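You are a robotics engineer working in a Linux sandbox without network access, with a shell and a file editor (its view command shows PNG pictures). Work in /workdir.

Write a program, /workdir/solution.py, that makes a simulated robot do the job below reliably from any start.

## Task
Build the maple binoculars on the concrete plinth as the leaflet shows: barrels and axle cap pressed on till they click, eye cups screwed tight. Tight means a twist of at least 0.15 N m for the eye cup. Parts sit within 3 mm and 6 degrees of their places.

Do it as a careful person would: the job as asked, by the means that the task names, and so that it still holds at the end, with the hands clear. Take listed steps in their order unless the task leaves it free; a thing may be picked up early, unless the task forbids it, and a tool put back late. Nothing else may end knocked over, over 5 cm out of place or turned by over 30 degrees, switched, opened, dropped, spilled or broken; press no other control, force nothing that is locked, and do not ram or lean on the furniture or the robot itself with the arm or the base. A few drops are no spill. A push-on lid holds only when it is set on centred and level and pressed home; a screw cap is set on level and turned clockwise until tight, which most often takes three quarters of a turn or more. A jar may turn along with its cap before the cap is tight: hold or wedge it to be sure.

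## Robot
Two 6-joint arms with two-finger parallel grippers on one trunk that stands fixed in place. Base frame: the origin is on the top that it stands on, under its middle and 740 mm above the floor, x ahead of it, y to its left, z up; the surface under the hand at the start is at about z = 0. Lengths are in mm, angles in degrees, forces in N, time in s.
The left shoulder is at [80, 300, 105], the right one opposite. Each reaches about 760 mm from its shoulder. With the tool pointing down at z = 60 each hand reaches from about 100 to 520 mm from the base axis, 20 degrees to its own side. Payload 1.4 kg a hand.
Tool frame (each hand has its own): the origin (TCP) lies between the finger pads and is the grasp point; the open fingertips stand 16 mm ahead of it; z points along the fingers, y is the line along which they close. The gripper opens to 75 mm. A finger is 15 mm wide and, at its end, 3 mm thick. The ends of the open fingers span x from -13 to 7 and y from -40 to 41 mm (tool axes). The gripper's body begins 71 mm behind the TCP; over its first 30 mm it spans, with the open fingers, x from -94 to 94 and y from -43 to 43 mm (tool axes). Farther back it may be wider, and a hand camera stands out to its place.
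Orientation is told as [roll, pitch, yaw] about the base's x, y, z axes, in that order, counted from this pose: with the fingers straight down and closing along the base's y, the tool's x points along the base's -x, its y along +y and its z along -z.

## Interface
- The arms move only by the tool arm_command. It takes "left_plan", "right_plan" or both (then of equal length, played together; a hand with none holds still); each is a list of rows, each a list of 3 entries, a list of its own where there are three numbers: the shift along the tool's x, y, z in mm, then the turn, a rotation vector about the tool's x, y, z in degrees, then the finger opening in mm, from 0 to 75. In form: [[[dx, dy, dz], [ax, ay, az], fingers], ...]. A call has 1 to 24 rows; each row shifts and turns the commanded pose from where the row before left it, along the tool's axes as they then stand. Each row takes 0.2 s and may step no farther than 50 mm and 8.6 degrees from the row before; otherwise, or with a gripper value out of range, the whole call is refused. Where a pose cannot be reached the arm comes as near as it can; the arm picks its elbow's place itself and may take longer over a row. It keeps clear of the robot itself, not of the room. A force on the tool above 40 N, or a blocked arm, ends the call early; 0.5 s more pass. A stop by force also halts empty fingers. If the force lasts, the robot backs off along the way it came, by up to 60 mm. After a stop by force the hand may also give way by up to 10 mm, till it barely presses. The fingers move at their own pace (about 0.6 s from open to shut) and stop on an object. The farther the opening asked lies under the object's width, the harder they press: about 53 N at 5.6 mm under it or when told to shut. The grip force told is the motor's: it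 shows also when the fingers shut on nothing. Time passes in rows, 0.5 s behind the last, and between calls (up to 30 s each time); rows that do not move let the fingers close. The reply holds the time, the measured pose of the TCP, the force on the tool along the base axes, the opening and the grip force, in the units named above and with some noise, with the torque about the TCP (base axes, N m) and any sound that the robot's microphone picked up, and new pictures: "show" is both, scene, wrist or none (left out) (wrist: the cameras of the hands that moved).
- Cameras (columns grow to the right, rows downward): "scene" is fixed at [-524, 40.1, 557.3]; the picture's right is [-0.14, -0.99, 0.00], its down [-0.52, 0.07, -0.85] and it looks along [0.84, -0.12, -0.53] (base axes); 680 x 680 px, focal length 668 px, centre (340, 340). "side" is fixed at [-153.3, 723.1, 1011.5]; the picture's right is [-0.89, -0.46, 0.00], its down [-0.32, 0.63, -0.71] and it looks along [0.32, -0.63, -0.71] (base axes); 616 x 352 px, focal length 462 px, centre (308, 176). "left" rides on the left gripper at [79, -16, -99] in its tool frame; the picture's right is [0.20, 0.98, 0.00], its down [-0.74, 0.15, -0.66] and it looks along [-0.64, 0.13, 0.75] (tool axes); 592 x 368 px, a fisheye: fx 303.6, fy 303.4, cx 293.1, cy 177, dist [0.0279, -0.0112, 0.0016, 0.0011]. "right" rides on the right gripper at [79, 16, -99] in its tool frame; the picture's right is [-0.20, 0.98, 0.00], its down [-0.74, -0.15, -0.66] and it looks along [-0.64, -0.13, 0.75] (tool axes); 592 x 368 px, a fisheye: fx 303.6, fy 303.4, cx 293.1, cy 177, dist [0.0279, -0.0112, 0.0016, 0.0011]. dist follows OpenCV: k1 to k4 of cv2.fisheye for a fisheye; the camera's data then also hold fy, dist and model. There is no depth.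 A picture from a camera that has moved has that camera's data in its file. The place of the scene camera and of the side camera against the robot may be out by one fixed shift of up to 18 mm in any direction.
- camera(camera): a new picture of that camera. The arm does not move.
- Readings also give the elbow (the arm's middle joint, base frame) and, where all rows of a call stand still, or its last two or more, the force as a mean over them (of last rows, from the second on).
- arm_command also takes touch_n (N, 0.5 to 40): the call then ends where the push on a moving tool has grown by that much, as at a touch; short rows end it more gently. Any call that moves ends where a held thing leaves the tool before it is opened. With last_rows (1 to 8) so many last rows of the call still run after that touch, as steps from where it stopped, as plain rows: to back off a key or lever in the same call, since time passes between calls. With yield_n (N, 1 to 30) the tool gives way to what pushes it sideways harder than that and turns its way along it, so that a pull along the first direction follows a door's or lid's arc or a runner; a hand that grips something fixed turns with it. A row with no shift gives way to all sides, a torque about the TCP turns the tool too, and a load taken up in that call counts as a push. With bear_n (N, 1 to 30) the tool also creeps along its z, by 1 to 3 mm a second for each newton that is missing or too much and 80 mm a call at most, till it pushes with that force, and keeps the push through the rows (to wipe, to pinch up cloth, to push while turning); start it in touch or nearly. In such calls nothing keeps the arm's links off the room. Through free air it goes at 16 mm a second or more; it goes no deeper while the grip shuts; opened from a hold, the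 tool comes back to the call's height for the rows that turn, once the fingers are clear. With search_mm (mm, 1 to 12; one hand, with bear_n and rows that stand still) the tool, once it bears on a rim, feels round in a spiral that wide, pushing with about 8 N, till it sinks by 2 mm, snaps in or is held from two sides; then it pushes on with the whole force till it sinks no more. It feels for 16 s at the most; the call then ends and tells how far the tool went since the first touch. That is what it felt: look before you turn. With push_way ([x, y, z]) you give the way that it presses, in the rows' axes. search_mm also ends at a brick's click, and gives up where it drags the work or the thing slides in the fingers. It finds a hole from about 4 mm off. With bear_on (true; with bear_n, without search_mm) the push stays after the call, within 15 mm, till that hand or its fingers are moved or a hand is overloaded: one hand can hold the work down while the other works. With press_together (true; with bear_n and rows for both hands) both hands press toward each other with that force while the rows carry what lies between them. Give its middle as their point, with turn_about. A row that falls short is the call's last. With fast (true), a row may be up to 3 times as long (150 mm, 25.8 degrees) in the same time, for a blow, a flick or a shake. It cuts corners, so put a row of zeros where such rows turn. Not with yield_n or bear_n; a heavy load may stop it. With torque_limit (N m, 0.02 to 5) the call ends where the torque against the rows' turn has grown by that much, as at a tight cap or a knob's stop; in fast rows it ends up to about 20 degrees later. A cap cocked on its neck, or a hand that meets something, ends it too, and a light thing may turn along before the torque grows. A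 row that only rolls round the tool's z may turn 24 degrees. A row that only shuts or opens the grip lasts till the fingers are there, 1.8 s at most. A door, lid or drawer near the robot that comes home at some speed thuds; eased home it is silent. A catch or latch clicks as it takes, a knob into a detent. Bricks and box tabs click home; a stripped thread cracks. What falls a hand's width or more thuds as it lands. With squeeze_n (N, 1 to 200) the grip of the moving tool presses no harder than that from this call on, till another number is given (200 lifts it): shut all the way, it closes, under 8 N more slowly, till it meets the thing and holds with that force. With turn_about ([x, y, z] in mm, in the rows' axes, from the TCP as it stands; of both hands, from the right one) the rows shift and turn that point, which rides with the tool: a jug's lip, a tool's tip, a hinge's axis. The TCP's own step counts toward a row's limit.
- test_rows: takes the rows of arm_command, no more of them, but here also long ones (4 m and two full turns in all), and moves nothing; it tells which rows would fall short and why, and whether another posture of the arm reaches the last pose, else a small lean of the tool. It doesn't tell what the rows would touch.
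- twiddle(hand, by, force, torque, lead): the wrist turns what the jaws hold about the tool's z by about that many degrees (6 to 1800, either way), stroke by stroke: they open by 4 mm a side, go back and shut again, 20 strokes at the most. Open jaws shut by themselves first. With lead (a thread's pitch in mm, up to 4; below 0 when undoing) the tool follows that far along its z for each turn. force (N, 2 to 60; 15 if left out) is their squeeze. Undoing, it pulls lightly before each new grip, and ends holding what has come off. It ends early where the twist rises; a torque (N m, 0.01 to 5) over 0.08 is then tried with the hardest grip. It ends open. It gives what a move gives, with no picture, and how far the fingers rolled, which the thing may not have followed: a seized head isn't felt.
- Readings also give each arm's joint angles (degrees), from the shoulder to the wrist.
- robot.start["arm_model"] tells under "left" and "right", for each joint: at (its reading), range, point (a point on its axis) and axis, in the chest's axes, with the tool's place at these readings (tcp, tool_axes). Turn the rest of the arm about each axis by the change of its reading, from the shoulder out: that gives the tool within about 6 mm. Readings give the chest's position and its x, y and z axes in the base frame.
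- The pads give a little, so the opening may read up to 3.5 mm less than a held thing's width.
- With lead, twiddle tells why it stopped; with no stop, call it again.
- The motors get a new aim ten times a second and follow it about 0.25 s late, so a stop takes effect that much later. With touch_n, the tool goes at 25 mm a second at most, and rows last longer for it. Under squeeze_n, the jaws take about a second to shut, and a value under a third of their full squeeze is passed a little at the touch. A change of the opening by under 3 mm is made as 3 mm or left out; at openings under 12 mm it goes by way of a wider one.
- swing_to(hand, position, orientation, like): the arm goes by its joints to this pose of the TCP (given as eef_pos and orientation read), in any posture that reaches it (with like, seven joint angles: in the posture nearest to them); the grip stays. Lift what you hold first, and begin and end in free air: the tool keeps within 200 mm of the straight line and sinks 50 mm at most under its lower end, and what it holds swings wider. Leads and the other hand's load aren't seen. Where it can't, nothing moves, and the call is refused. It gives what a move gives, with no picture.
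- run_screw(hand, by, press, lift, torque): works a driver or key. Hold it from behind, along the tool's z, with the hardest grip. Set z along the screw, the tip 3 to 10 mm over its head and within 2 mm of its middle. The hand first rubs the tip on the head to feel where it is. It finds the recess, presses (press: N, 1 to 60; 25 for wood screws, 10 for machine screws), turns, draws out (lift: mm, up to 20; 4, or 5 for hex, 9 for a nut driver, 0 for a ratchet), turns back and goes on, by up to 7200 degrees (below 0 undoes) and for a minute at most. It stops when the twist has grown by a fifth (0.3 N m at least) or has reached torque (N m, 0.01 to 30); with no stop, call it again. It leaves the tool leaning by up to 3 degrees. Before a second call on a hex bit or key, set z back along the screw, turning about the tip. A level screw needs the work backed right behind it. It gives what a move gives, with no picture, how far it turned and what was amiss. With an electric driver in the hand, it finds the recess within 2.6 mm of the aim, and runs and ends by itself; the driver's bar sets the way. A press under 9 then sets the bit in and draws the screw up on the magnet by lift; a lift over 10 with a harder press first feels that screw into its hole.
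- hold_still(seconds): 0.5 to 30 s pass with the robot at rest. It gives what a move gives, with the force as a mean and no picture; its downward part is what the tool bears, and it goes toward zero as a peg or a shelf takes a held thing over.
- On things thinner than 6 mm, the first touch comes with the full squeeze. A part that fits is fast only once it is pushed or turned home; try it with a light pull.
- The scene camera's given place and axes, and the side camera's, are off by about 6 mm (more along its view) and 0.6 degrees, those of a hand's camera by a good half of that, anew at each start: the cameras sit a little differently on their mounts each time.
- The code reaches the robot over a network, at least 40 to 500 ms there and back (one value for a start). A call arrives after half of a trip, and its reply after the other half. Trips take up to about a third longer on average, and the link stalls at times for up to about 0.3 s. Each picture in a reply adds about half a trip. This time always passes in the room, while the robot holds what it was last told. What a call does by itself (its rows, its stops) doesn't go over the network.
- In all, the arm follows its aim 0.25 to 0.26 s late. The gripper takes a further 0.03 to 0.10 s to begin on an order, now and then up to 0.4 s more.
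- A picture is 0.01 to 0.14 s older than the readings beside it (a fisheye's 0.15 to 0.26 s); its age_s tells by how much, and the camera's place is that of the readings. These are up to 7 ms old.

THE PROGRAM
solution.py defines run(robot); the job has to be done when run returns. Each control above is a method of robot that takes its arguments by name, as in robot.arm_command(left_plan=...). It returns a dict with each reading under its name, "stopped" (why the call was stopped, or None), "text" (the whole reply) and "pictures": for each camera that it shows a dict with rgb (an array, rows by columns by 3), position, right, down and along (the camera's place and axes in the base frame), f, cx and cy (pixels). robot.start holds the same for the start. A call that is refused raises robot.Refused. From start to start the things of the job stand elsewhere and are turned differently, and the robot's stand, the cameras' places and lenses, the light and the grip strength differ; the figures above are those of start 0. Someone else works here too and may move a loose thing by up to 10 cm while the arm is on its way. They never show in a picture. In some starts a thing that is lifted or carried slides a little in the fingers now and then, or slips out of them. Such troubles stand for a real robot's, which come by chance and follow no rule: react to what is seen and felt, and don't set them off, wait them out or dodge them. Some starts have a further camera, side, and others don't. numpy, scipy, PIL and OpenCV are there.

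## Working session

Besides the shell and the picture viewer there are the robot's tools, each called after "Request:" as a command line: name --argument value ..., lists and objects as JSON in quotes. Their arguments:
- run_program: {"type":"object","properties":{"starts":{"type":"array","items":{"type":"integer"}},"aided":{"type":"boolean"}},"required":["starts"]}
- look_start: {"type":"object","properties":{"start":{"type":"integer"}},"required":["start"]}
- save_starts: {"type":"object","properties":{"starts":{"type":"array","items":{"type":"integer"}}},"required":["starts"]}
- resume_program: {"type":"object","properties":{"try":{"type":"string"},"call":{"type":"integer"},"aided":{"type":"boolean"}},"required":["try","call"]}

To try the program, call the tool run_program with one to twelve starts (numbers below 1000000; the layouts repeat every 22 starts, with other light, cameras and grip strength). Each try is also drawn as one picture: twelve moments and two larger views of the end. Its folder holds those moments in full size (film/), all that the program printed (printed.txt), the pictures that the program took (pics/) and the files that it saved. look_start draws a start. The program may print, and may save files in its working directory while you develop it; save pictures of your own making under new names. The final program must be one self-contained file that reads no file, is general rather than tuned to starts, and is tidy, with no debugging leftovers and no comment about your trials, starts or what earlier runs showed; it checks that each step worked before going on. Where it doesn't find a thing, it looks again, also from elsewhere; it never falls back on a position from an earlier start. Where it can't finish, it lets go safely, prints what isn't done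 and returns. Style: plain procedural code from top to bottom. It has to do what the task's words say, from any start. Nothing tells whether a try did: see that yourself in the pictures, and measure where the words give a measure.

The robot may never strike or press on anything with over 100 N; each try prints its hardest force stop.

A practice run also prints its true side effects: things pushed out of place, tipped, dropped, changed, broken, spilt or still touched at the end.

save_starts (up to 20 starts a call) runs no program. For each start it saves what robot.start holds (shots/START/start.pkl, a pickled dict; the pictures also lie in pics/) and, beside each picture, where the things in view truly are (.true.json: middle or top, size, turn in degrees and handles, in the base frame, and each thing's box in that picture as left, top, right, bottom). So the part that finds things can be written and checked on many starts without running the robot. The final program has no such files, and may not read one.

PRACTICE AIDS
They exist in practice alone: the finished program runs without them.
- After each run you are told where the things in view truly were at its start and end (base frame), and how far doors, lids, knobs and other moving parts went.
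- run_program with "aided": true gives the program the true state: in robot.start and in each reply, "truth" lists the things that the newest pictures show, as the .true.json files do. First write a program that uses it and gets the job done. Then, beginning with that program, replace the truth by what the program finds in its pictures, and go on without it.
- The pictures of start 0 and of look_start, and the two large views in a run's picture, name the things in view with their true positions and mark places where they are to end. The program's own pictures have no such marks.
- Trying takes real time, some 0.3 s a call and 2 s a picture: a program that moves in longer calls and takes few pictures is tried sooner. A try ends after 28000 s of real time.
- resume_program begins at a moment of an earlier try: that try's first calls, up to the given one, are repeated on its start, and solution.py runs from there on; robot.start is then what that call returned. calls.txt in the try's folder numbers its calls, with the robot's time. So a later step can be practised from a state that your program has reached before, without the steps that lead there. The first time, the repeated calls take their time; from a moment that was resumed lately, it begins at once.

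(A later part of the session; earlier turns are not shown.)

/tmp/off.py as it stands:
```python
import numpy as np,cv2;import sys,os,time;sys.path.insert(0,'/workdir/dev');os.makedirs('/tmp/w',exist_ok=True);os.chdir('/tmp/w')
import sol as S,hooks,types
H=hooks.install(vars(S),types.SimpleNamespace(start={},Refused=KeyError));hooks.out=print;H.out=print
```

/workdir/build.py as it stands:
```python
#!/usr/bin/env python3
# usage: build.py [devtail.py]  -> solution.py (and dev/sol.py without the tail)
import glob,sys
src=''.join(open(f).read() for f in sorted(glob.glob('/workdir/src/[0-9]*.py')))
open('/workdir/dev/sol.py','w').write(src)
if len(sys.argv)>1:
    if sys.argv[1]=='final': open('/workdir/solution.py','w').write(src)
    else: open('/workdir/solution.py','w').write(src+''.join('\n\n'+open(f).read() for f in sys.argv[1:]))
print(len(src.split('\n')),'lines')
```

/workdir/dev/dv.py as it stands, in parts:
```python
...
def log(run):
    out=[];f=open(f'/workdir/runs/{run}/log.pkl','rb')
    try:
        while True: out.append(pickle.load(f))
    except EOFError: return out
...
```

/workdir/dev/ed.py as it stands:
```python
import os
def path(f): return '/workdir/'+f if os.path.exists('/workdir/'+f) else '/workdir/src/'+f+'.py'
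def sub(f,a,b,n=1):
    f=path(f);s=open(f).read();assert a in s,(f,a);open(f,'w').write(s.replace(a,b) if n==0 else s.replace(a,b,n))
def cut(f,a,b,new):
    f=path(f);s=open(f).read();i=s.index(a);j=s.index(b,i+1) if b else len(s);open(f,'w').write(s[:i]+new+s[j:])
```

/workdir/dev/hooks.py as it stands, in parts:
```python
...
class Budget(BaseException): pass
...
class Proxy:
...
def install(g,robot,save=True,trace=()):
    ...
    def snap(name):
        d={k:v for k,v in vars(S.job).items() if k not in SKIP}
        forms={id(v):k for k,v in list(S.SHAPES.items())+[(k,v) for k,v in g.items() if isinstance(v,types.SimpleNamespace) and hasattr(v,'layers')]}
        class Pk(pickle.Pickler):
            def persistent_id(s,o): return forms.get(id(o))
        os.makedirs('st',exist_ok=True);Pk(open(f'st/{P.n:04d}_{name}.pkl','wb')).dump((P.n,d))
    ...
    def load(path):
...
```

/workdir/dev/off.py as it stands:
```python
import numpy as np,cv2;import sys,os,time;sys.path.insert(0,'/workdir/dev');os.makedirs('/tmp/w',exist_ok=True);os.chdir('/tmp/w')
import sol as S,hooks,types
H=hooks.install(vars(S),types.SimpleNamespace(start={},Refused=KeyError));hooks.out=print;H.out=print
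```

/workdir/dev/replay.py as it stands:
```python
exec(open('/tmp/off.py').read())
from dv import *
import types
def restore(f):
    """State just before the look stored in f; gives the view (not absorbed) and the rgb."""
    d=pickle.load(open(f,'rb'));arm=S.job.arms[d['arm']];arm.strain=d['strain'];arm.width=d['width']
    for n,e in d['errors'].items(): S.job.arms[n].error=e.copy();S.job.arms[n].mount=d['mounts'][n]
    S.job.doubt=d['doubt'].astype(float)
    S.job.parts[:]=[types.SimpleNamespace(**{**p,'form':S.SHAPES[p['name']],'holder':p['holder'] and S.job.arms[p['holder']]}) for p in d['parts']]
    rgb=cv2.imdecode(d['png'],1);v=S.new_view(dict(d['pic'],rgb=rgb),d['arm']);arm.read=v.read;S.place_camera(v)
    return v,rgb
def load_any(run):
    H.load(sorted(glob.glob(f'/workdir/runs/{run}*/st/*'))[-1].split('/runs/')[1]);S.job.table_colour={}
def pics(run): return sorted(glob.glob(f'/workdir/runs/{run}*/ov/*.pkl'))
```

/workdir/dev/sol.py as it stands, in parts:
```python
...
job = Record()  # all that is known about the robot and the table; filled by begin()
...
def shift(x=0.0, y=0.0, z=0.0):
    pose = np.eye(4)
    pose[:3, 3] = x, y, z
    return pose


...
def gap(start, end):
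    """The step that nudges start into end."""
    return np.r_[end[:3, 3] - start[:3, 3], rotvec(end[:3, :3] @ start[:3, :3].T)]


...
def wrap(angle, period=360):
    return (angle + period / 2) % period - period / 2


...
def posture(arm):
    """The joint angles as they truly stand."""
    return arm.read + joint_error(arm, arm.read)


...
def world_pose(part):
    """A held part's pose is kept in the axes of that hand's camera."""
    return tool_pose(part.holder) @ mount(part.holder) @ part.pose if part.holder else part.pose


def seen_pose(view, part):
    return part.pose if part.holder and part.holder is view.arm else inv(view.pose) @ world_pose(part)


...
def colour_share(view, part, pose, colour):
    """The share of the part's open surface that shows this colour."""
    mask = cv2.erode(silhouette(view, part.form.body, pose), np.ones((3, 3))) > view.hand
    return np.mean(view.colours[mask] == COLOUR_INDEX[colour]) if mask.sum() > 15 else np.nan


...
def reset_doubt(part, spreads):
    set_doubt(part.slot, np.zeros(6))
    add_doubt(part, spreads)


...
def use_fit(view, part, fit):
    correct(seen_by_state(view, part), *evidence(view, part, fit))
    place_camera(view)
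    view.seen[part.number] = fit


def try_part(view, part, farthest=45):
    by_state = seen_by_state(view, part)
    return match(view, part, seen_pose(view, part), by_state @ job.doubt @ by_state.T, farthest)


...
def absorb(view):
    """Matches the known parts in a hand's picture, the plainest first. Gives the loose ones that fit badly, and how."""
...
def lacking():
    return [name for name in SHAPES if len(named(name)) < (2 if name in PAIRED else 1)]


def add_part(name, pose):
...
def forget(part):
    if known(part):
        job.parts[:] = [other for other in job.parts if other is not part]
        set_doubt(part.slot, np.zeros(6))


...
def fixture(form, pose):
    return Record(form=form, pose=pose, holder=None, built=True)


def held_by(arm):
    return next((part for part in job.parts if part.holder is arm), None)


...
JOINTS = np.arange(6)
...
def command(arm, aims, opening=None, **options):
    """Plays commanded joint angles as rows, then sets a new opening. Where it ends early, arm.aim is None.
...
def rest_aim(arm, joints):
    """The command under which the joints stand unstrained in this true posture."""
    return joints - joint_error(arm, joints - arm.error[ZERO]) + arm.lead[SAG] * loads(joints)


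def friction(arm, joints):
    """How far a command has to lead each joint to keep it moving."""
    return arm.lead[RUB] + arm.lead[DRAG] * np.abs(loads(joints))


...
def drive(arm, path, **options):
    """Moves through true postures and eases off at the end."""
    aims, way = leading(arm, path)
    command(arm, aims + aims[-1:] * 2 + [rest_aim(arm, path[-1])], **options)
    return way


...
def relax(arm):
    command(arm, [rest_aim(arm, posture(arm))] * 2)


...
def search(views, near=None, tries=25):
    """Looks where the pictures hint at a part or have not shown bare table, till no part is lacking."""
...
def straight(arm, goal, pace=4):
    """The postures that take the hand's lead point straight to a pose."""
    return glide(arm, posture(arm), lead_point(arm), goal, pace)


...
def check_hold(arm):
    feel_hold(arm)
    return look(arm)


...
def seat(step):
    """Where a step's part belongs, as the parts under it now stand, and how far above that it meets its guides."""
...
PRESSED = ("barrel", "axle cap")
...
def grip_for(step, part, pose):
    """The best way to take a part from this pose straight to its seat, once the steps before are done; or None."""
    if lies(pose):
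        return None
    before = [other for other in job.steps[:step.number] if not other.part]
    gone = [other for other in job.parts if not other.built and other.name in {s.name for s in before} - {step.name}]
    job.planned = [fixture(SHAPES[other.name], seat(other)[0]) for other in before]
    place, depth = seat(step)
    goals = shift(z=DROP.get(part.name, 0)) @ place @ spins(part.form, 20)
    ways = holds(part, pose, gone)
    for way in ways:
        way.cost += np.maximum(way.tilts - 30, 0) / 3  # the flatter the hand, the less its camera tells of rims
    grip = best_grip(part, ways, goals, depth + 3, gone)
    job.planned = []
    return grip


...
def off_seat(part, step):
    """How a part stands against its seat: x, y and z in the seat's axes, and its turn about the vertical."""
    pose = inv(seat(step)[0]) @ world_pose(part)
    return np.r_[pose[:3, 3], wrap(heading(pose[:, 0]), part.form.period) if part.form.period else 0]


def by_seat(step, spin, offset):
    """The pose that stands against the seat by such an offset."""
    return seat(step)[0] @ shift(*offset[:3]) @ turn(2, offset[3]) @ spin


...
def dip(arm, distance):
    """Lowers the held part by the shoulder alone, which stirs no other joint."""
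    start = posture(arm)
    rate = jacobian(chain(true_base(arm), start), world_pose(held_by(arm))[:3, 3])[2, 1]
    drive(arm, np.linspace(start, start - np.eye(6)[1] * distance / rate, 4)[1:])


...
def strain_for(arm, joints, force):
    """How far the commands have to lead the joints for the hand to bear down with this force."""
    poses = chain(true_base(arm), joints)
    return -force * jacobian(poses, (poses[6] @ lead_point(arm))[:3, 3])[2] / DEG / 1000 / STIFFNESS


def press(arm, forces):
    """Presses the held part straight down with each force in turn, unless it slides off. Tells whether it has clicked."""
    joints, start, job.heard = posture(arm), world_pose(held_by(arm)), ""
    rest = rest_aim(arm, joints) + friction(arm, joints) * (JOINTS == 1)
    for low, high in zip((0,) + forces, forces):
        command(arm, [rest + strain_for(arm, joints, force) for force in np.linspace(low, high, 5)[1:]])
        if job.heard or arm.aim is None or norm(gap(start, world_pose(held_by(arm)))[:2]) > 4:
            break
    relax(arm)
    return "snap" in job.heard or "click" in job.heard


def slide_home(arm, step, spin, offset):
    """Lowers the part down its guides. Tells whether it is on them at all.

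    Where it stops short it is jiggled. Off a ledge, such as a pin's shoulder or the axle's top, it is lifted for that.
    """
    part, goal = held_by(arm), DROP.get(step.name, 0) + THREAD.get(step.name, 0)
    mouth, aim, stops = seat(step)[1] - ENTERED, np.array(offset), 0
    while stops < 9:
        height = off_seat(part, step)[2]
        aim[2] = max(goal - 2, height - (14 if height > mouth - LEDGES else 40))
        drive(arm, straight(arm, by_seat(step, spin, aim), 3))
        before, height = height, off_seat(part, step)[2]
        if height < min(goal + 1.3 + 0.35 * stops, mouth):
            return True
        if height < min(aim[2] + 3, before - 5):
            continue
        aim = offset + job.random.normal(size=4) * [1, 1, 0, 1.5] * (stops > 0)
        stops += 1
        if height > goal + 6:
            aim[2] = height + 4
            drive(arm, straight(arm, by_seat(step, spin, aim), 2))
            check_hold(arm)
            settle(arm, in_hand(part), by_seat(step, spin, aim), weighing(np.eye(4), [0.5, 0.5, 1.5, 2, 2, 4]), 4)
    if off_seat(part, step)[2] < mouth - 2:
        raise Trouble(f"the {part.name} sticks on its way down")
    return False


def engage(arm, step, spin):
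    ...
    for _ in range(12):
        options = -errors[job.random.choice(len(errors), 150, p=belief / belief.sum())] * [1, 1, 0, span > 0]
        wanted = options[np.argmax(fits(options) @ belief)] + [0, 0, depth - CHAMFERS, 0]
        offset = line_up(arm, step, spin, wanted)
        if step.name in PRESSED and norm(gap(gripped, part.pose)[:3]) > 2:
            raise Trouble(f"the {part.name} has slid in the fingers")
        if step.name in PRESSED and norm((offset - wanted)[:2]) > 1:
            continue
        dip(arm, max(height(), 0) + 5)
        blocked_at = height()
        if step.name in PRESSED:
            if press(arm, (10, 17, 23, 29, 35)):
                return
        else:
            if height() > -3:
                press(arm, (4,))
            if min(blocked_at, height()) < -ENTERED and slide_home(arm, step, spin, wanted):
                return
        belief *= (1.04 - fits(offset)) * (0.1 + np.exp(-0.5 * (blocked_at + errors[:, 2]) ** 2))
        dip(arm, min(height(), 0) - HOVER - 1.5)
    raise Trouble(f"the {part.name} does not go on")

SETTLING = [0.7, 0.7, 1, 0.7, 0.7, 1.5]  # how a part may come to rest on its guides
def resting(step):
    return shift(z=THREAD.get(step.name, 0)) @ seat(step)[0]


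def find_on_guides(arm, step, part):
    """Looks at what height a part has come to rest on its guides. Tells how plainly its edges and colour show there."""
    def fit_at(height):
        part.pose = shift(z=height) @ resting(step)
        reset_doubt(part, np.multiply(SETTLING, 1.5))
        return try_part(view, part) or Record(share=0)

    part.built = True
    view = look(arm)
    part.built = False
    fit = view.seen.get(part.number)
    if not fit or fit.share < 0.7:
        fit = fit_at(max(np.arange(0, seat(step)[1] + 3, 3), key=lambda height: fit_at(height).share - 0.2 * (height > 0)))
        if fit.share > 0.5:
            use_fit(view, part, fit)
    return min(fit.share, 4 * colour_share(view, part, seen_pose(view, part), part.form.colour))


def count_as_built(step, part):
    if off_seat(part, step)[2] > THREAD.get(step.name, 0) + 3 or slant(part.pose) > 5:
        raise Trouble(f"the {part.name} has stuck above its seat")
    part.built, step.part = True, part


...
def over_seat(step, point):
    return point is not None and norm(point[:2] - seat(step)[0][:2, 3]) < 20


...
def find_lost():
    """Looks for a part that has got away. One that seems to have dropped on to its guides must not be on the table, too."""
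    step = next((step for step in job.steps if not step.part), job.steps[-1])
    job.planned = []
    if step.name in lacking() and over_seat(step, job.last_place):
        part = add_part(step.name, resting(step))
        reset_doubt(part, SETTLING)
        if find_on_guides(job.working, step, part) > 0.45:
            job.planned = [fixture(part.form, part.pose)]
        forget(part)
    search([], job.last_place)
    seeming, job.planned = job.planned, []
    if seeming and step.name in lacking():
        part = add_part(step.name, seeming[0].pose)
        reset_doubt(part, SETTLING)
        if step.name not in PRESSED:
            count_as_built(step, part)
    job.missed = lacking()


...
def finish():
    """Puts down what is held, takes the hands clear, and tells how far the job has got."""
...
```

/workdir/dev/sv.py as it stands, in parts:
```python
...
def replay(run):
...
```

```bash
cd /workdir; cat > /tmp/c3.py <<'E'
exec(open('/workdir/dev/replay.py').read())
import re,os,collections,pickle
R=[]
runs=[r.split('/')[-2] for r in sorted(glob.glob('/workdir/runs/0[34]*/ov'))][int(sys.argv[1])::2]
for run in runs:
    L=open(f'/workdir/runs/{run}/log.txt').read().split('\n');num=None
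    sts=sorted(os.listdir(f'/workdir/runs/{run}/st'))
    for i,l in enumerate(L):
        m=re.search(r'carry_out === (\d+) (.*) cpu',l)
        if m: num=int(m[1])
        m=re.search(r'^\[(\d+)\]( *) find_on_guides -> (\S+)',l)
        if not m or num is None: continue
        n=int(m[1]);lost=m[2]==''
        st=[s for s in sts if int(s[:4])<=n][-1]
        try:
            H.load(f'{run}/st/{st}')
            v,rgb=restore(f'/workdir/runs/{run}/ov/%04d.pkl'%n)
        except Exception as e: print(run,n,e);continue
        by={p.number:p for p in S.job.parts}
        S.job.base.part=by[S.job.base.part.number]
        for s in S.job.steps:
            if s.part: s.part=by.get(s.part.number) if s.number<num else None
        step=S.job.steps[num]
        ps=[p for p in S.job.parts if p.name==step.name and p.built and not any(p is s.part for s in S.job.steps)]
        if not ps: continue
        part=ps[0]
        S.absorb(v);part.built=False
        def fit_at(height):
            part.pose = S.shift(z=height) @ S.resting(step)
            S.reset_doubt(part, np.multiply(S.SETTLING, 1.5))
            return S.try_part(v, part) or S.Record(share=0,length=0)
        fit=v.seen.get(part.number)
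        if not fit or fit.share<.7:
            fit = fit_at(max(np.arange(0, S.seat(step)[1] + 3, 3), key=lambda height: fit_at(height).share - 0.2 * (height > 0)))
            if fit.share>.5: S.use_fit(v,part,fit)
        R.append((run,n,step.name,lost,fit.share,fit.length,S.colour_share(v,part,S.seen_pose(v,part),part.form.colour),float(m[3])))
pickle.dump(R,open('/tmp/c3_%s.pkl'%sys.argv[1],'wb'))
E
time (python3 /tmp/c3.py 0 & python3 /tmp/c3.py 1; wait) 2>&1 | tail; python3 - <<'E'
import pickle,numpy as np
R=pickle.load(open('/tmp/c3_0.pkl','rb'))+pickle.load(open('/tmp/c3_1.pkl','rb'))
print(len(R))
for r in sorted(R,key=lambda r:(r[3],r[2])):
    if r[3] or r[4]<.6 or r[6]<.25: print(r[0],r[1],r[2],'LOST' if r[3] else 'put','fit %.2f len %.0f col %.2f logged %.2f'%r[4:])
E
```

```text
837
039_start31 416 bridge put fit 0.95 len 531 col 0.22 logged 0.95
039_start32 983 eye cup put fit 0.32 len 95 col 0.02 logged 0.32
039_start31 1414 eye cup put fit 0.26 len 85 col 0.00 logged 0.26
039_start27 584 focus ring put fit 0.51 len 64 col 0.77 logged 0.51
040_start51 597 focus ring put fit 0.43 len 59 col 0.56 logged 0.43
040_start63 1125 focus ring put fit 0.53 len 76 col 0.61 logged 0.53
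043_start70 569 focus ring put fit 0.55 len 67 col 0.63 logged 0.55
047_start129 539 focus ring put fit 0.56 len 79 col 0.57 logged 0.56
039_start31 1046 focus ring put fit 0.58 len 74 col 0.78 logged 0.58
039_start37 554 focus ring put fit 0.58 len 54 col 0.53 logged 0.58
040_start58 539 focus ring put fit 0.56 len 80 col 0.53 logged 0.56
043_start71 507 focus ring put fit 0.58 len 78 col 0.83 logged 0.58
043_start73 559 focus ring put fit 0.44 len 61 col 0.57 logged 0.44
047_start128 516 focus ring put fit 0.41 len 66 col 0.64 logged 0.41
047_start88 514 focus ring put fit 0.38 len 59 col 0.58 logged 0.38
047_start94 491 focus ring put fit 0.53 len 75 col 0.80 logged 0.53
039_start20 546 axle cap LOST fit 0.19 len 22 col 0.31 logged 0.19
040_start44 655 axle cap LOST fit 0.25 len 28 col 0.28 logged 0.25
039_start21 902 axle cap LOST fit 0.33 len 41 col 0.27 logged 0.33
039_start20 301 bridge LOST fit 0.27 len 157 col 0.05 logged 0.27
039_start22 392 bridge LOST fit 0.18 len 97 col 0.04 logged 0.18
039_start24 1115 bridge LOST fit 0.19 len 102 col 0.07 logged 0.19
040_start50 351 bridge LOST fit 0.16 len 86 col 0.05 logged 0.16
040_start58 343 bridge LOST fit 0.29 len 150 col 0.04 logged 0.29
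039_start22 658 dioptre ring LOST fit 0.30 len 39 col 0.00 logged 0.30
039_start27 604 dioptre ring LOST fit 0.46 len 70 col 0.00 logged 0.46
040_start57 453 dioptre ring LOST fit 0.20 len 28 col 0.00 logged 0.20
039_start23 591 dioptre ring LOST fit 0.19 len 26 col 0.00 logged 0.19
039_start25 982 dioptre ring LOST fit 0.41 len 58 col 0.03 logged 0.41
039_start31 1066 dioptre ring LOST fit 0.36 len 59 col 0.00 logged 0.36
039_start32 990 eye cup LOST fit 0.28 len 83 col 0.00 logged 0.29
039_start31 1421 eye cup LOST fit 0.30 len 97 col 0.00 logged 0.30
039_start31 1495 eye cup LOST fit 0.00 len 0 col nan logged 0.00
039_start31 1577 eye cup LOST fit 0.00 len 0 col nan logged 0.00
039_start31 1652 eye cup LOST fit 0.00 len 0 col nan logged 0.00
039_start31 1730 eye cup LOST fit 0.00 len 0 col nan logged 0.00
039_start31 1814 eye cup LOST fit 0.00 len 0 col nan logged 0.00
039_start31 1887 eye cup LOST fit 0.00 len 0 col nan logged 0.00
039_start37 908 eye cup LOST fit 0.22 len 70 col 0.00 logged 0.22
039_start32 539 focus ring LOST fit 0.27 len 42 col 0.61 logged 0.27
040_start51 484 focus ring LOST fit 0.51 len 84 col 0.68 logged 0.51
040_start52 526 focus ring LOST fit 0.22 len 36 col 0.63 logged 0.22
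039_start24 946 lens LOST fit 0.63 len 81 col 0.00 logged 0.63
039_start39 312 lens LOST fit 0.64 len 81 col 0.00 logged 0.61
040_start65 379 lens LOST fit 0.67 len 89 col 0.00 logged 0.67
040_start63 105 lens hood LOST fit 0.32 len 215 col 0.00 logged 0.31
039_start23 108 lens hood LOST fit 0.26 len 175 col 0.00 logged 0.26
039_start25 147 lens hood LOST fit 0.27 len 195 col 0.00 logged 0.27
039_start27 745 long eyepiece LOST fit 0.31 len 48 col 0.25 logged 0.31
039_start40 813 long eyepiece LOST fit 0.58 len 71 col 0.04 logged 0.58
039_start39 558 prism housing LOST fit 0.21 len 76 col 0.19 logged 0.21
040_start48 440 prism housing LOST fit 0.25 len 95 col 0.20 logged 0.25
040_start53 466 prism housing LOST fit 0.04 len 13 col 0.28 logged 0.04
039_start40 358 prism housing LOST fit 0.36 len 130 col 0.22 logged 0.36
039_start32 722 short eyepiece LOST fit 0.34 len 52 col 0.04 logged 0.34
039_start21 1050 short eyepiece LOST fit 0.40 len 66 col 0.04 logged 0.40
039_start21 1109 short eyepiece LOST fit 0.46 len 54 col 0.05 logged 0.46
039_start21 1170 short eyepiece LOST fit 0.00 len 0 col nan logged 0.00
039_start21 1231 short eyepiece LOST fit 0.00 len 0 col nan logged 0.00
039_start21 1290 short eyepiece LOST fit 0.00 len 0 col nan logged 0.00
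039_start21 1352 short eyepiece LOST fit 0.47 len 52 col 0.06 logged 0.47
039_start21 1412 short eyepiece LOST fit 0.51 len 93 col 0.03 logged 0.51
039_start21 1471 short eyepiece LOST fit 0.00 len 0 col nan logged 0.00
039_start37 707 short eyepiece LOST fit 0.32 len 51 col 0.08 logged 0.32
039_start37 766 short eyepiece LOST fit 0.00 len 0 col nan logged 0.00
039_start37 825 short eyepiece LOST fit 0.00 len 0 col nan logged 0.00
040_start56 732 short eyepiece LOST fit 0.35 len 55 col 0.07 logged 0.35
039_start31 541 yoke LOST fit 0.31 len 50 col 0.03 logged 0.31
real	1m4.892s
user	1m48.857s
sys	0m3.825s
```

```bash
cd /workdir; cp -r src dev/src_B; cat > /tmp/e1.py <<'E'
import sys;sys.path.insert(0,'/workdir/dev')
from ed import *
cut('8_build','def press(arm, forces):','def slide_home',
'''PUSHES = (10, 17, 23, 29, 35, 41, 47)  # N as commanded; less of it arrives once the part gives way
FIRMEST = 30  # N as read
WEDGED = 3  # how far in its hood a barrel begins to hold


def clicked():
    return "snap" in job.heard or "click" in job.heard


def press(arm, forces):
    """Presses the held part straight down with each force in turn, unless it slides off. Tells whether it has clicked."""
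    joints, start = posture(arm), world_pose(held_by(arm))
    rest = rest_aim(arm, joints) + friction(arm, joints) * (JOINTS == 1)
    for low, high in zip((0,) + forces, forces):
        reply = command(arm, [rest + strain_for(arm, joints, force) for force in np.linspace(low, high, 5)[1:]])
        slid = norm(gap(start, world_pose(held_by(arm)))[:2]) > 4
        if clicked() or slid or arm.aim is None or reply[arm.name + "_force"][2] > FIRMEST:
            break
    relax(arm)
    return clicked()


def press_on(arm, step, spin):
    """Sets a wedged barrel straight and presses harder, as lifting it would take its hood along. Tells whether it is in."""
    for _ in range(3):
        check_hold(arm)
        height = off_seat(held_by(arm), step)[2]
        if height > seat(step)[1] - WEDGED:
            return False
        drive(arm, straight(arm, by_seat(step, spin, [0, 0, height, 0])))
        if press(arm, PUSHES):
            return True
    print("A barrel is pressed in, but no click was heard.")
    return True


''')
sub('8_build','''        dip(arm, max(height(), 0) + 5)
        blocked_at = height()
        if step.name in PRESSED:
            if press(arm, (10, 17, 23, 29, 35)):
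                return
''','''        job.heard = ""
        dip(arm, max(height(), 0) + 5)
        blocked_at = height()
        if step.name in PRESSED:
            if press(arm, PUSHES[:5]) or step.name == "barrel" and height() < -WEDGED and press_on(arm, step, spin):
                return
''')
sub('8_build','''    """Looks at what height a part has come to rest on its guides. Tells how plainly its edges and colour show there."""
''','''    """Looks at what height a part has come to rest on its guides. Tells how plainly it shows there.

    Its colour counts only where its edges leave a doubt, since glare can change it.
    """
''')
sub('8_build','''    return min(fit.share, 4 * colour_share(view, part, seen_pose(view, part), part.form.colour))
''','''    colour = colour_share(view, part, seen_pose(view, part), part.form.colour)
    return fit.share if fit.share > 0.75 else min(fit.share, 4 * colour)
''')
cut('9_run','    job.planned = []\n    if step.name in lacking() and over_seat','    job.missed = lacking()',
'''    job.planned, seeming = [], None
    if step.name in lacking() and over_seat(step, job.last_place):
        part = add_part(step.name, resting(step))
        reset_doubt(part, SETTLING)
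        if find_on_guides(job.working, step, part) > 0.45:
            seeming = part.pose
        job.planned = [fixture(part.form, part.pose)]  # the hands keep clear of it, however faintly it shows
        forget(part)
    search([], job.last_place)
    job.planned = []
    if seeming is not None and step.name in lacking():
        part = add_part(step.name, seeming)
        reset_doubt(part, SETTLING)
        if step.name not in PRESSED:
            count_as_built(step, part)
''')
E
python3 /tmp/e1.py; diff -r dev/src_B src; cat > dev/t5.py <<'E'
_run=run
def run(robot):
    import sys,time;sys.path.insert(0,'/workdir/dev');import hooks
    H=hooks.install(globals(),robot);g=globals()
    f_press=g['press']
    def press2(arm,forces):
        return f_press(arm,forces[:2] if len(forces)==5 else forces)
    g['press']=press2
    H.wrap('press_on',lambda *a:'',lambda r,arm,*a:str(r))
    f_co=g['carry_out']
    def co(step):
        if step.number==7: raise hooks.Budget('dev end')
        return f_co(step)
    g['carry_out']=co
    try: _run(H.P)
    except hooks.Budget as e: print(e)
    except Exception: hooks.out(hooks.traceback.format_exc());print(hooks.traceback.format_exc()[-160:])
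    H.snap('end');H.finish()
E
./build.py dev/t5.py; rm -rf runs/039_*/ov runs/041_*/ov runs/042_*/ov; df -h . | tail -1
```

```text
diff -r dev/src_B/8_build.py src/8_build.py
358a359,367
> PUSHES = (10, 17, 23, 29, 35, 41, 47)  # N as commanded; less of it arrives once the part gives way
> FIRMEST = 30  # N as read
> WEDGED = 3  # how far in its hood a barrel begins to hold
> 
> 
> def clicked():
>     return "snap" in job.heard or "click" in job.heard
> 
> 
361c370
<     joints, start, job.heard = posture(arm), world_pose(held_by(arm)), ""
---
>     joints, start = posture(arm), world_pose(held_by(arm))
364,365c373,375
<         command(arm, [rest + strain_for(arm, joints, force) for force in np.linspace(low, high, 5)[1:]])
<         if job.heard or arm.aim is None or norm(gap(start, world_pose(held_by(arm)))[:2]) > 4:
---
>         reply = command(arm, [rest + strain_for(arm, joints, force) for force in np.linspace(low, high, 5)[1:]])
>         slid = norm(gap(start, world_pose(held_by(arm)))[:2]) > 4
>         if clicked() or slid or arm.aim is None or reply[arm.name + "_force"][2] > FIRMEST:
368c378,392
<     return "snap" in job.heard or "click" in job.heard
---
>     return clicked()
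> 
> 
> def press_on(arm, step, spin):
>     """Sets a wedged barrel straight and presses harder, as lifting it would take its hood along. Tells whether it is in."""
>     for _ in range(3):
>         check_hold(arm)
>         height = off_seat(held_by(arm), step)[2]
>         if height > seat(step)[1] - WEDGED:
>             return False
>         drive(arm, straight(arm, by_seat(step, spin, [0, 0, height, 0])))
>         if press(arm, PUSHES):
>             return True
>     print("A barrel is pressed in, but no click was heard.")
>     return True
428a453
>         job.heard = ""
432c457
<             if press(arm, (10, 17, 23, 29, 35)):
---
>             if press(arm, PUSHES[:5]) or step.name == "barrel" and height() < -WEDGED and press_on(arm, step, spin):
452c477,480
<     """Looks at what height a part has come to rest on its guides. Tells how plainly its edges and colour show there."""
---
>     """Looks at what height a part has come to rest on its guides. Tells how plainly it shows there.
> 
>     Its colour counts only where its edges leave a doubt, since glare can change it.
>     """
466c494,495
<     return min(fit.share, 4 * colour_share(view, part, seen_pose(view, part), part.form.colour))
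---
>     colour = colour_share(view, part, seen_pose(view, part), part.form.colour)
>     return fit.share if fit.share > 0.75 else min(fit.share, 4 * colour)
diff -r dev/src_B/9_run.py src/9_run.py
89c89
<     job.planned = []
---
>     job.planned, seeming = [], None
94c94,95
<             job.planned = [fixture(part.form, part.pose)]
---
>             seeming = part.pose
>         job.planned = [fixture(part.form, part.pose)]  # the hands keep clear of it, however faintly it shows
97,99c98,100
<     seeming, job.planned = job.planned, []
<     if seeming and step.name in lacking():
<         part = add_part(step.name, seeming[0].pose)
---
>     job.planned = []
>     if seeming is not None and step.name in lacking():
>         part = add_part(step.name, seeming)
2681 lines
/dev/vda        252G   58G   24G  71% /
```

Request:
run_program --starts '[132,134,68,90,66,70,71,77]'

```text
start 132: the program ran to its end; ended at 663 s after 436 calls; force stops 0; side effects: none; picture: runs/049_start132/film.png
truly, at the start (base frame, mm): concrete plinth middle [227.0, -72.0, 16.0], turned 133.0 degrees; axle bridge middle [331.0, -27.0, 37.0], turned 118.0 degrees; eyepiece yoke middle [378.0, -261.0, 6.0], turned 28.0 degrees; lens hood middle [64.0, -147.0, 17.0], turned 147.0 degrees; objective lens middle [195.0, 225.0, 8.0], turned -170.0 degrees; prism housing middle [111.0, 93.0, 39.0], turned 2.0 degrees; lens hood middle [280.0, -325.0, 17.0], turned -99.0 degrees; objective lens middle [231.0, -438.0, 8.0], turned 91.0 degrees; prism housing middle [718.0, -339.0, 39.0], turned -155.0 degrees; long eyepiece middle [94.0, -82.0, 13.0], turned 119.0 degrees; short eyepiece middle [495.0, -250.0, 7.0], turned 10.0 degrees; dioptre ring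 middle [553.0, -333.0, 6.0], turned -95.0 degrees; focus ring middle [233.0, 161.0, 7.0], turned 14.0 degrees; maple barrel middle [181.0, -192.0, 24.0], turned 156.0 degrees; eye cup middle [-13.0, 186.0, 9.0], turned -147.0 degrees; maple barrel middle [703.0, -218.0, 24.0], turned 10.0 degrees
truly, at the end (base frame, mm): concrete plinth middle [227.0, -72.0, 16.0], turned 133.0 degrees; axle bridge middle [331.0, -27.0, 37.0], turned 118.0 degrees; eyepiece yoke middle [378.0, -261.0, 6.0], turned 28.0 degrees; lens hood middle [190.0, -35.0, 39.0], turned 140.0 degrees; objective lens middle [154.0, 298.0, 8.0], turned -171.0 degrees; prism housing middle [111.0, 93.0, 39.0], turned 2.0 degrees; lens hood middle [261.0, -111.0, 39.0], turned -127.0 degrees; objective lens middle [261.0, -111.0, 56.0], turned -136.0 degrees; prism housing middle [468.0, -161.0, 39.0], turned -139.0 degrees; long eyepiece middle [94.0, -82.0, 13.0], turned 119.0 degrees; short eyepiece middle [495.0, -250.0, 7.0], turned 10.0 degrees; dioptre ring middle [553.0, -333.0, 6.0], turned -95.0 degrees; focus ring middle [233.0, 161.0, 7.0], turned 14.0 degrees; maple barrel middle [299.0, -542.0, 38.0], turned -141.0 degrees; eye cup middle [-13.0, 186.0, 9.0], turned -147.0 degrees; maple barrel middle [482.0, -441.0, 38.0], turned 154.0 degrees
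300 Trying again: the lens hood does not go on.
411 Trying again: the lens is not where it was.
413 Trying again: the lens cannot be got at.
416 Trying again: the lens cannot be got at.
420 Trying again: the lens cannot be got at.
423 Trying again: the lens cannot be got at.
426 Trying again: the lens cannot be got at.
430 Trying again: the lens cannot be got at.
433 Trying again: the lens cannot be got at.
436 Trying again: the lens cannot be got at.
436 dev budget
calls 436 looks 120 real 802 cpu 66 []

start 134: the program ran to its end; ended at 737 s after 443 calls; force stops 0; side effects: none; picture: runs/049_start134/film.png
truly, at the start (base frame, mm): concrete plinth middle [259.0, -258.0, 16.0], turned 140.0 degrees; axle bridge middle [440.0, -168.0, 37.0], turned 137.0 degrees; eyepiece yoke middle [413.0, -326.0, 6.0], turned -99.0 degrees; lens hood middle [123.0, -128.0, 17.0], turned -124.0 degrees; objective lens middle [163.0, -11.0, 8.0], turned 131.0 degrees; prism housing middle [314.0, 43.0, 39.0], turned 45.0 degrees; lens hood middle [605.0, -496.0, 17.0], turned 62.0 degrees; objective lens middle [699.0, -513.0, 8.0], turned -18.0 degrees; prism housing middle [611.0, -335.0, 39.0], turned 131.0 degrees; long eyepiece middle [347.0, -13.0, 13.0], turned 164.0 degrees; short eyepiece middle [757.0, -323.0, 7.0], turned 80.0 degrees; dioptre ring middle [546.0, -307.0, 6.0], turned -1.0 degrees; focus ring middle [205.0, 78.0, 7.0], turned 15.0 degrees; maple barrel middle [295.0, -123.0, 24.0], turned 132.0 degrees; eye cup middle [279.0, 200.0, 9.0], turned -178.0 degrees; maple barrel middle [232.0, -409.0, 24.0], turned -20.0 degrees
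truly, at the end (base frame, mm): concrete plinth middle [259.0, -258.0, 16.0], turned 140.0 degrees; axle bridge middle [259.0, -257.0, 138.0], turned 140.0 degrees; eyepiece yoke middle [413.0, -326.0, 6.0], turned -99.0 degrees; lens hood middle [297.0, -291.0, 39.0], turned -145.0 degrees; objective lens middle [298.0, -291.0, 56.0], turned 50.0 degrees; prism housing middle [314.0, 43.0, 39.0], turned 45.0 degrees; lens hood middle [219.0, -224.0, 39.0], turned 42.0 degrees; objective lens middle [219.0, -224.0, 56.0], turned 21.0 degrees; prism housing middle [450.0, -454.0, 39.0], turned -14.0 degrees; long eyepiece middle [347.0, -13.0, 13.0], turned 164.0 degrees; short eyepiece middle [683.0, -326.0, 7.0], turned 81.0 degrees; dioptre ring middle [546.0, -307.0, 6.0], turned -1.0 degrees; focus ring middle [205.0, 78.0, 7.0], turned 15.0 degrees; maple barrel middle [219.0, -224.0, 86.0], turned -144.0 degrees; eye cup middle [279.0, 200.0, 9.0], turned -178.0 degrees; maple barrel middle [298.0, -291.0, 86.0], turned 150.0 degrees
443 dev end
calls 443 looks 122 real 811 cpu 57 []

start 68: the program ran to its end; ended at 691 s after 396 calls; force stops 0; side effects: none; picture: runs/049_start68/film.png
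truly, at the start (base frame, mm): concrete plinth middle [259.0, -258.0, 16.0], turned 140.0 degrees; axle bridge middle [440.0, -168.0, 37.0], turned 137.0 degrees; eyepiece yoke middle [413.0, -326.0, 6.0], turned -99.0 degrees; lens hood middle [123.0, -128.0, 17.0], turned -124.0 degrees; objective lens middle [163.0, -11.0, 8.0], turned 131.0 degrees; prism housing middle [314.0, 43.0, 39.0], turned 45.0 degrees; lens hood middle [605.0, -496.0, 17.0], turned 62.0 degrees; objective lens middle [699.0, -513.0, 8.0], turned -18.0 degrees; prism housing middle [611.0, -335.0, 39.0], turned 131.0 degrees; long eyepiece middle [347.0, -13.0, 13.0], turned 164.0 degrees; short eyepiece middle [757.0, -323.0, 7.0], turned 80.0 degrees; dioptre ring middle [546.0, -307.0, 6.0], turned -1.0 degrees; focus ring middle [205.0, 78.0, 7.0], turned 15.0 degrees; maple barrel middle [295.0, -123.0, 24.0], turned 132.0 degrees; eye cup middle [279.0, 200.0, 9.0], turned -178.0 degrees; maple barrel middle [232.0, -409.0, 24.0], turned -20.0 degrees
truly, at the end (base frame, mm): concrete plinth middle [259.0, -258.0, 16.0], turned 140.0 degrees; axle bridge middle [258.0, -259.0, 137.0], turned 140.0 degrees; eyepiece yoke middle [413.0, -326.0, 6.0], turned -99.0 degrees; lens hood middle [218.0, -225.0, 39.0], turned -140.0 degrees; objective lens middle [297.0, -292.0, 56.0], turned 71.0 degrees; prism housing middle [314.0, 43.0, 39.0], turned 45.0 degrees; lens hood middle [297.0, -292.0, 39.0], turned 122.0 degrees; objective lens middle [219.0, -225.0, 56.0], turned 64.0 degrees; prism housing middle [244.0, -451.0, 39.0], turned 22.0 degrees; long eyepiece middle [347.0, -13.0, 13.0], turned 164.0 degrees; short eyepiece middle [687.0, -323.0, 7.0], turned 80.0 degrees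; dioptre ring middle [546.0, -307.0, 6.0], turned -1.0 degrees; focus ring middle [205.0, 78.0, 7.0], turned 15.0 degrees; maple barrel middle [218.0, -225.0, 86.0], turned 174.0 degrees; eye cup middle [279.0, 200.0, 9.0], turned -178.0 degrees; maple barrel middle [298.0, -292.0, 86.0], turned -154.0 degrees
67 Trying again: the lens is not where it was.
396 dev end
calls 396 looks 110 real 754 cpu 49 []

start 90: the program ran to its end; ended at 853 s after 505 calls; force stops 0; side effects: none; picture: runs/049_start90/film.png
truly, at the start (base frame, mm): concrete plinth middle [259.0, -258.0, 16.0], turned 140.0 degrees; axle bridge middle [440.0, -168.0, 37.0], turned 137.0 degrees; eyepiece yoke middle [413.0, -326.0, 6.0], turned -99.0 degrees; lens hood middle [123.0, -128.0, 17.0], turned -124.0 degrees; objective lens middle [163.0, -11.0, 8.0], turned 131.0 degrees; prism housing middle [314.0, 43.0, 39.0], turned 45.0 degrees; lens hood middle [605.0, -496.0, 17.0], turned 62.0 degrees; objective lens middle [699.0, -513.0, 8.0], turned -18.0 degrees; prism housing middle [611.0, -335.0, 39.0], turned 131.0 degrees; long eyepiece middle [347.0, -13.0, 13.0], turned 164.0 degrees; short eyepiece middle [757.0, -323.0, 7.0], turned 80.0 degrees; dioptre ring middle [546.0, -307.0, 6.0], turned -1.0 degrees; focus ring middle [205.0, 78.0, 7.0], turned 15.0 degrees; maple barrel middle [295.0, -123.0, 24.0], turned 132.0 degrees; eye cup middle [279.0, 200.0, 9.0], turned -178.0 degrees; maple barrel middle [232.0, -409.0, 24.0], turned -20.0 degrees
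truly, at the end (base frame, mm): concrete plinth middle [259.0, -258.0, 16.0], turned 140.0 degrees; axle bridge middle [260.0, -258.0, 138.0], turned 139.0 degrees; eyepiece yoke middle [413.0, -326.0, 6.0], turned -99.0 degrees; lens hood middle [298.0, -292.0, 39.0], turned -122.0 degrees; objective lens middle [297.0, -293.0, 56.0], turned 71.0 degrees; prism housing middle [314.0, 43.0, 39.0], turned 45.0 degrees; lens hood middle [220.0, -224.0, 39.0], turned 72.0 degrees; objective lens middle [220.0, -224.0, 56.0], turned 42.0 degrees; prism housing middle [260.0, -80.0, 39.0], turned -31.0 degrees; long eyepiece middle [347.0, -13.0, 13.0], turned 164.0 degrees; short eyepiece middle [687.0, -342.0, 7.0], turned 78.0 degrees; dioptre ring middle [546.0, -307.0, 6.0], turned -1.0 degrees; focus ring middle [205.0, 78.0, 7.0], turned 15.0 degrees; maple barrel middle [220.0, -224.0, 86.0], turned 172.0 degrees; eye cup middle [279.0, 200.0, 9.0], turned -178.0 degrees; maple barrel middle [298.0, -292.0, 86.0], turned -128.0 degrees
46 Trying again: the lens hood is not where it was.
505 dev end
calls 505 looks 135 real 928 cpu 57 []

start 66: the program ran to its end; ended at 732 s after 422 calls; force stops 0; side effects: none; picture: runs/049_start66/film.png
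truly, at the start (base frame, mm): concrete plinth middle [227.0, -72.0, 16.0], turned 133.0 degrees; axle bridge middle [331.0, -27.0, 37.0], turned 118.0 degrees; eyepiece yoke middle [378.0, -261.0, 6.0], turned 28.0 degrees; lens hood middle [64.0, -147.0, 17.0], turned 147.0 degrees; objective lens middle [195.0, 225.0, 8.0], turned -170.0 degrees; prism housing middle [111.0, 93.0, 39.0], turned 2.0 degrees; lens hood middle [280.0, -325.0, 17.0], turned -99.0 degrees; objective lens middle [231.0, -438.0, 8.0], turned 91.0 degrees; prism housing middle [718.0, -339.0, 39.0], turned -155.0 degrees; long eyepiece middle [94.0, -82.0, 13.0], turned 119.0 degrees; short eyepiece middle [495.0, -250.0, 7.0], turned 10.0 degrees; dioptre ring middle [553.0, -333.0, 6.0], turned -95.0 degrees; focus ring middle [233.0, 161.0, 7.0], turned 14.0 degrees; maple barrel middle [181.0, -192.0, 24.0], turned 156.0 degrees; eye cup middle [-13.0, 186.0, 9.0], turned -147.0 degrees; maple barrel middle [703.0, -218.0, 24.0], turned 10.0 degrees
truly, at the end (base frame, mm): concrete plinth middle [227.0, -72.0, 16.0], turned 133.0 degrees; axle bridge middle [226.0, -72.0, 138.0], turned -47.0 degrees; eyepiece yoke middle [378.0, -261.0, 6.0], turned 28.0 degrees; lens hood middle [190.0, -35.0, 39.0], turned 160.0 degrees; objective lens middle [190.0, -35.0, 56.0], turned 84.0 degrees; prism housing middle [111.0, 93.0, 39.0], turned 2.0 degrees; lens hood middle [262.0, -111.0, 39.0], turned -112.0 degrees; objective lens middle [262.0, -111.0, 56.0], turned 104.0 degrees; prism housing middle [382.0, -154.0, 39.0], turned -41.0 degrees; long eyepiece middle [94.0, -82.0, 13.0], turned 119.0 degrees; short eyepiece middle [495.0, -250.0, 7.0], turned 10.0 degrees; dioptre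 ring middle [553.0, -333.0, 6.0], turned -95.0 degrees; focus ring middle [233.0, 161.0, 7.0], turned 14.0 degrees; maple barrel middle [191.0, -35.0, 86.0], turned -176.0 degrees; eye cup middle [-13.0, 186.0, 9.0], turned -147.0 degrees; maple barrel middle [262.0, -111.0, 86.0], turned -111.0 degrees
53 Trying again: the barrel is not where it was.
382 Trying again: the left arm was stopped on its way.
384 Trying again: the bridge has slipped out.
422 dev end
calls 422 looks 112 real 818 cpu 51 ['#382 stopped in row 9 (left hand): the held thing left the tool; the c']

start 70: the program ran to its end; ended at 661 s after 390 calls; force stops 0; side effects: none; picture: runs/049_start70/film.png
truly, at the start (base frame, mm): concrete plinth middle [376.0, -221.0, 16.0], turned -45.0 degrees; axle bridge middle [398.0, -21.0, 37.0], turned -60.0 degrees; eyepiece yoke middle [759.0, -472.0, 6.0], turned 163.0 degrees; lens hood middle [534.0, -232.0, 17.0], turned -112.0 degrees; objective lens middle [151.0, -212.0, 8.0], turned -78.0 degrees; prism housing middle [208.0, 0.0, 39.0], turned 61.0 degrees; lens hood middle [588.0, -340.0, 17.0], turned 40.0 degrees; objective lens middle [760.0, -277.0, 8.0], turned -135.0 degrees; prism housing middle [262.0, -299.0, 39.0], turned -179.0 degrees; long eyepiece middle [315.0, -54.0, 13.0], turned -163.0 degrees; short eyepiece middle [585.0, -424.0, 7.0], turned -142.0 degrees; dioptre ring middle [450.0, -348.0, 6.0], turned 169.0 degrees; focus ring middle [254.0, -87.0, 7.0], turned 3.0 degrees; maple barrel middle [126.0, 96.0, 24.0], turned 139.0 degrees; eye cup middle [110.0, -7.0, 9.0], turned -71.0 degrees; maple barrel middle [313.0, -371.0, 24.0], turned 53.0 degrees
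truly, at the end (base frame, mm): concrete plinth middle [376.0, -221.0, 16.0], turned -45.0 degrees; axle bridge middle [377.0, -221.0, 138.0], turned 135.0 degrees; eyepiece yoke middle [706.0, -445.0, 6.0], turned 175.0 degrees; lens hood middle [339.0, -184.0, 39.0], turned -104.0 degrees; objective lens middle [339.0, -184.0, 56.0], turned -84.0 degrees; prism housing middle [208.0, 0.0, 39.0], turned 61.0 degrees; lens hood middle [413.0, -258.0, 39.0], turned 38.0 degrees; objective lens middle [413.0, -258.0, 56.0], turned -78.0 degrees; prism housing middle [262.0, -299.0, 39.0], turned -179.0 degrees; long eyepiece middle [315.0, -54.0, 13.0], turned -163.0 degrees; short eyepiece middle [585.0, -424.0, 7.0], turned -142.0 degrees; dioptre ring middle [450.0, -348.0, 6.0], turned 169.0 degrees; focus ring middle [254.0, -87.0, 7.0], turned 3.0 degrees; maple barrel middle [413.0, -258.0, 86.0], turned -19.0 degrees; eye cup middle [110.0, -7.0, 9.0], turned -71.0 degrees; maple barrel middle [340.0, -184.0, 86.0], turned -136.0 degrees
390 dev end
calls 390 looks 106 real 768 cpu 52 []

start 71: the program ran to its end; ended at 662 s after 410 calls; force stops 0; side effects: none; picture: runs/049_start71/film.png
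truly, at the start (base frame, mm): concrete plinth middle [359.0, -176.0, 16.0], turned -121.0 degrees; axle bridge middle [446.0, -51.0, 37.0], turned 128.0 degrees; eyepiece yoke middle [461.0, -230.0, 6.0], turned 55.0 degrees; lens hood middle [323.0, 192.0, 17.0], turned -96.0 degrees; objective lens middle [226.0, 29.0, 8.0], turned 18.0 degrees; prism housing middle [131.0, 80.0, 39.0], turned 70.0 degrees; lens hood middle [396.0, -549.0, 17.0], turned 10.0 degrees; objective lens middle [493.0, -432.0, 8.0], turned -20.0 degrees; prism housing middle [574.0, -237.0, 39.0], turned 32.0 degrees; long eyepiece middle [322.0, 41.0, 13.0], turned 84.0 degrees; short eyepiece middle [625.0, -411.0, 7.0], turned 65.0 degrees; dioptre ring middle [507.0, -330.0, 6.0], turned 138.0 degrees; focus ring middle [244.0, -307.0, 7.0], turned -56.0 degrees; maple barrel middle [260.0, -88.0, 24.0], turned 110.0 degrees; eye cup middle [124.0, -135.0, 9.0], turned 175.0 degrees; maple barrel middle [344.0, -380.0, 24.0], turned -61.0 degrees
truly, at the end (base frame, mm): concrete plinth middle [319.0, -211.0, 16.0], turned -120.0 degrees; axle bridge middle [320.0, -210.0, 138.0], turned -120.0 degrees; eyepiece yoke middle [461.0, -230.0, 6.0], turned 55.0 degrees; lens hood middle [292.0, -256.0, 39.0], turned -135.0 degrees; objective lens middle [346.0, -165.0, 56.0], turned -22.0 degrees; prism housing middle [131.0, 80.0, 39.0], turned 70.0 degrees; lens hood middle [345.0, -166.0, 39.0], turned 10.0 degrees; objective lens middle [293.0, -255.0, 56.0], turned 0.0 degrees; prism housing middle [574.0, -237.0, 39.0], turned 32.0 degrees; long eyepiece middle [322.0, 41.0, 13.0], turned 84.0 degrees; short eyepiece middle [625.0, -411.0, 7.0], turned 65.0 degrees;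 dioptre ring middle [507.0, -330.0, 6.0], turned 138.0 degrees; focus ring middle [244.0, -307.0, 7.0], turned -56.0 degrees; maple barrel middle [346.0, -165.0, 86.0], turned 153.0 degrees; eye cup middle [124.0, -135.0, 9.0], turned 175.0 degrees; maple barrel middle [293.0, -256.0, 86.0], turned -137.0 degrees
132 Trying again: the plinth is not where it was.
410 dev end
calls 410 looks 114 real 773 cpu 51 []

start 77: the program ran to its end; ended at 756 s after 379 calls; force stops 0; side effects: none; picture: runs/049_start77/film.png
truly, at the start (base frame, mm): concrete plinth middle [363.0, -217.0, 16.0], turned -43.0 degrees; axle bridge middle [360.0, -16.0, 37.0], turned -63.0 degrees; eyepiece yoke middle [447.0, -142.0, 6.0], turned 104.0 degrees; lens hood middle [282.0, -407.0, 17.0], turned -143.0 degrees; objective lens middle [269.0, -76.0, 8.0], turned -94.0 degrees; prism housing middle [300.0, 262.0, 39.0], turned -99.0 degrees; lens hood middle [501.0, -314.0, 17.0], turned -54.0 degrees; objective lens middle [385.0, -395.0, 8.0], turned 39.0 degrees; prism housing middle [574.0, -200.0, 39.0], turned -80.0 degrees; long eyepiece middle [256.0, -330.0, 13.0], turned 41.0 degrees; short eyepiece middle [626.0, -313.0, 7.0], turned -152.0 degrees; dioptre ring middle [496.0, -439.0, 6.0], turned -112.0 degrees; focus ring middle [106.0, -20.0, 7.0], turned 106.0 degrees; maple barrel middle [86.0, 111.0, 24.0], turned 80.0 degrees; eye cup middle [144.0, -88.0, 9.0], turned -77.0 degrees; maple barrel middle [602.0, -413.0, 24.0], turned -43.0 degrees
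truly, at the end (base frame, mm): concrete plinth middle [363.0, -217.0, 16.0], turned -43.0 degrees; axle bridge middle [364.0, -216.0, 137.0], turned 137.0 degrees; eyepiece yoke middle [447.0, -142.0, 6.0], turned 104.0 degrees; lens hood middle [401.0, -252.0, 39.0], turned -166.0 degrees; objective lens middle [401.0, -251.0, 56.0], turned -157.0 degrees; prism housing middle [193.0, -29.0, 39.0], turned 94.0 degrees; lens hood middle [325.0, -181.0, 39.0], turned -37.0 degrees; objective lens middle [325.0, -181.0, 56.0], turned 56.0 degrees; prism housing middle [574.0, -200.0, 39.0], turned -80.0 degrees; long eyepiece middle [256.0, -330.0, 13.0], turned 41.0 degrees; short eyepiece middle [626.0, -313.0, 7.0], turned -152.0 degrees; dioptre ring middle [496.0, -439.0, 6.0], turned -112.0 degrees; focus ring middle [106.0, -20.0, 7.0], turned 106.0 degrees; maple barrel middle [401.0, -252.0, 86.0], turned -52.0 degrees; eye cup middle [144.0, -88.0, 9.0], turned -77.0 degrees; maple barrel middle [325.0, -181.0, 86.0], turned -98.0 degrees
379 dev end
calls 379 looks 106 real 801 cpu 49 []
```

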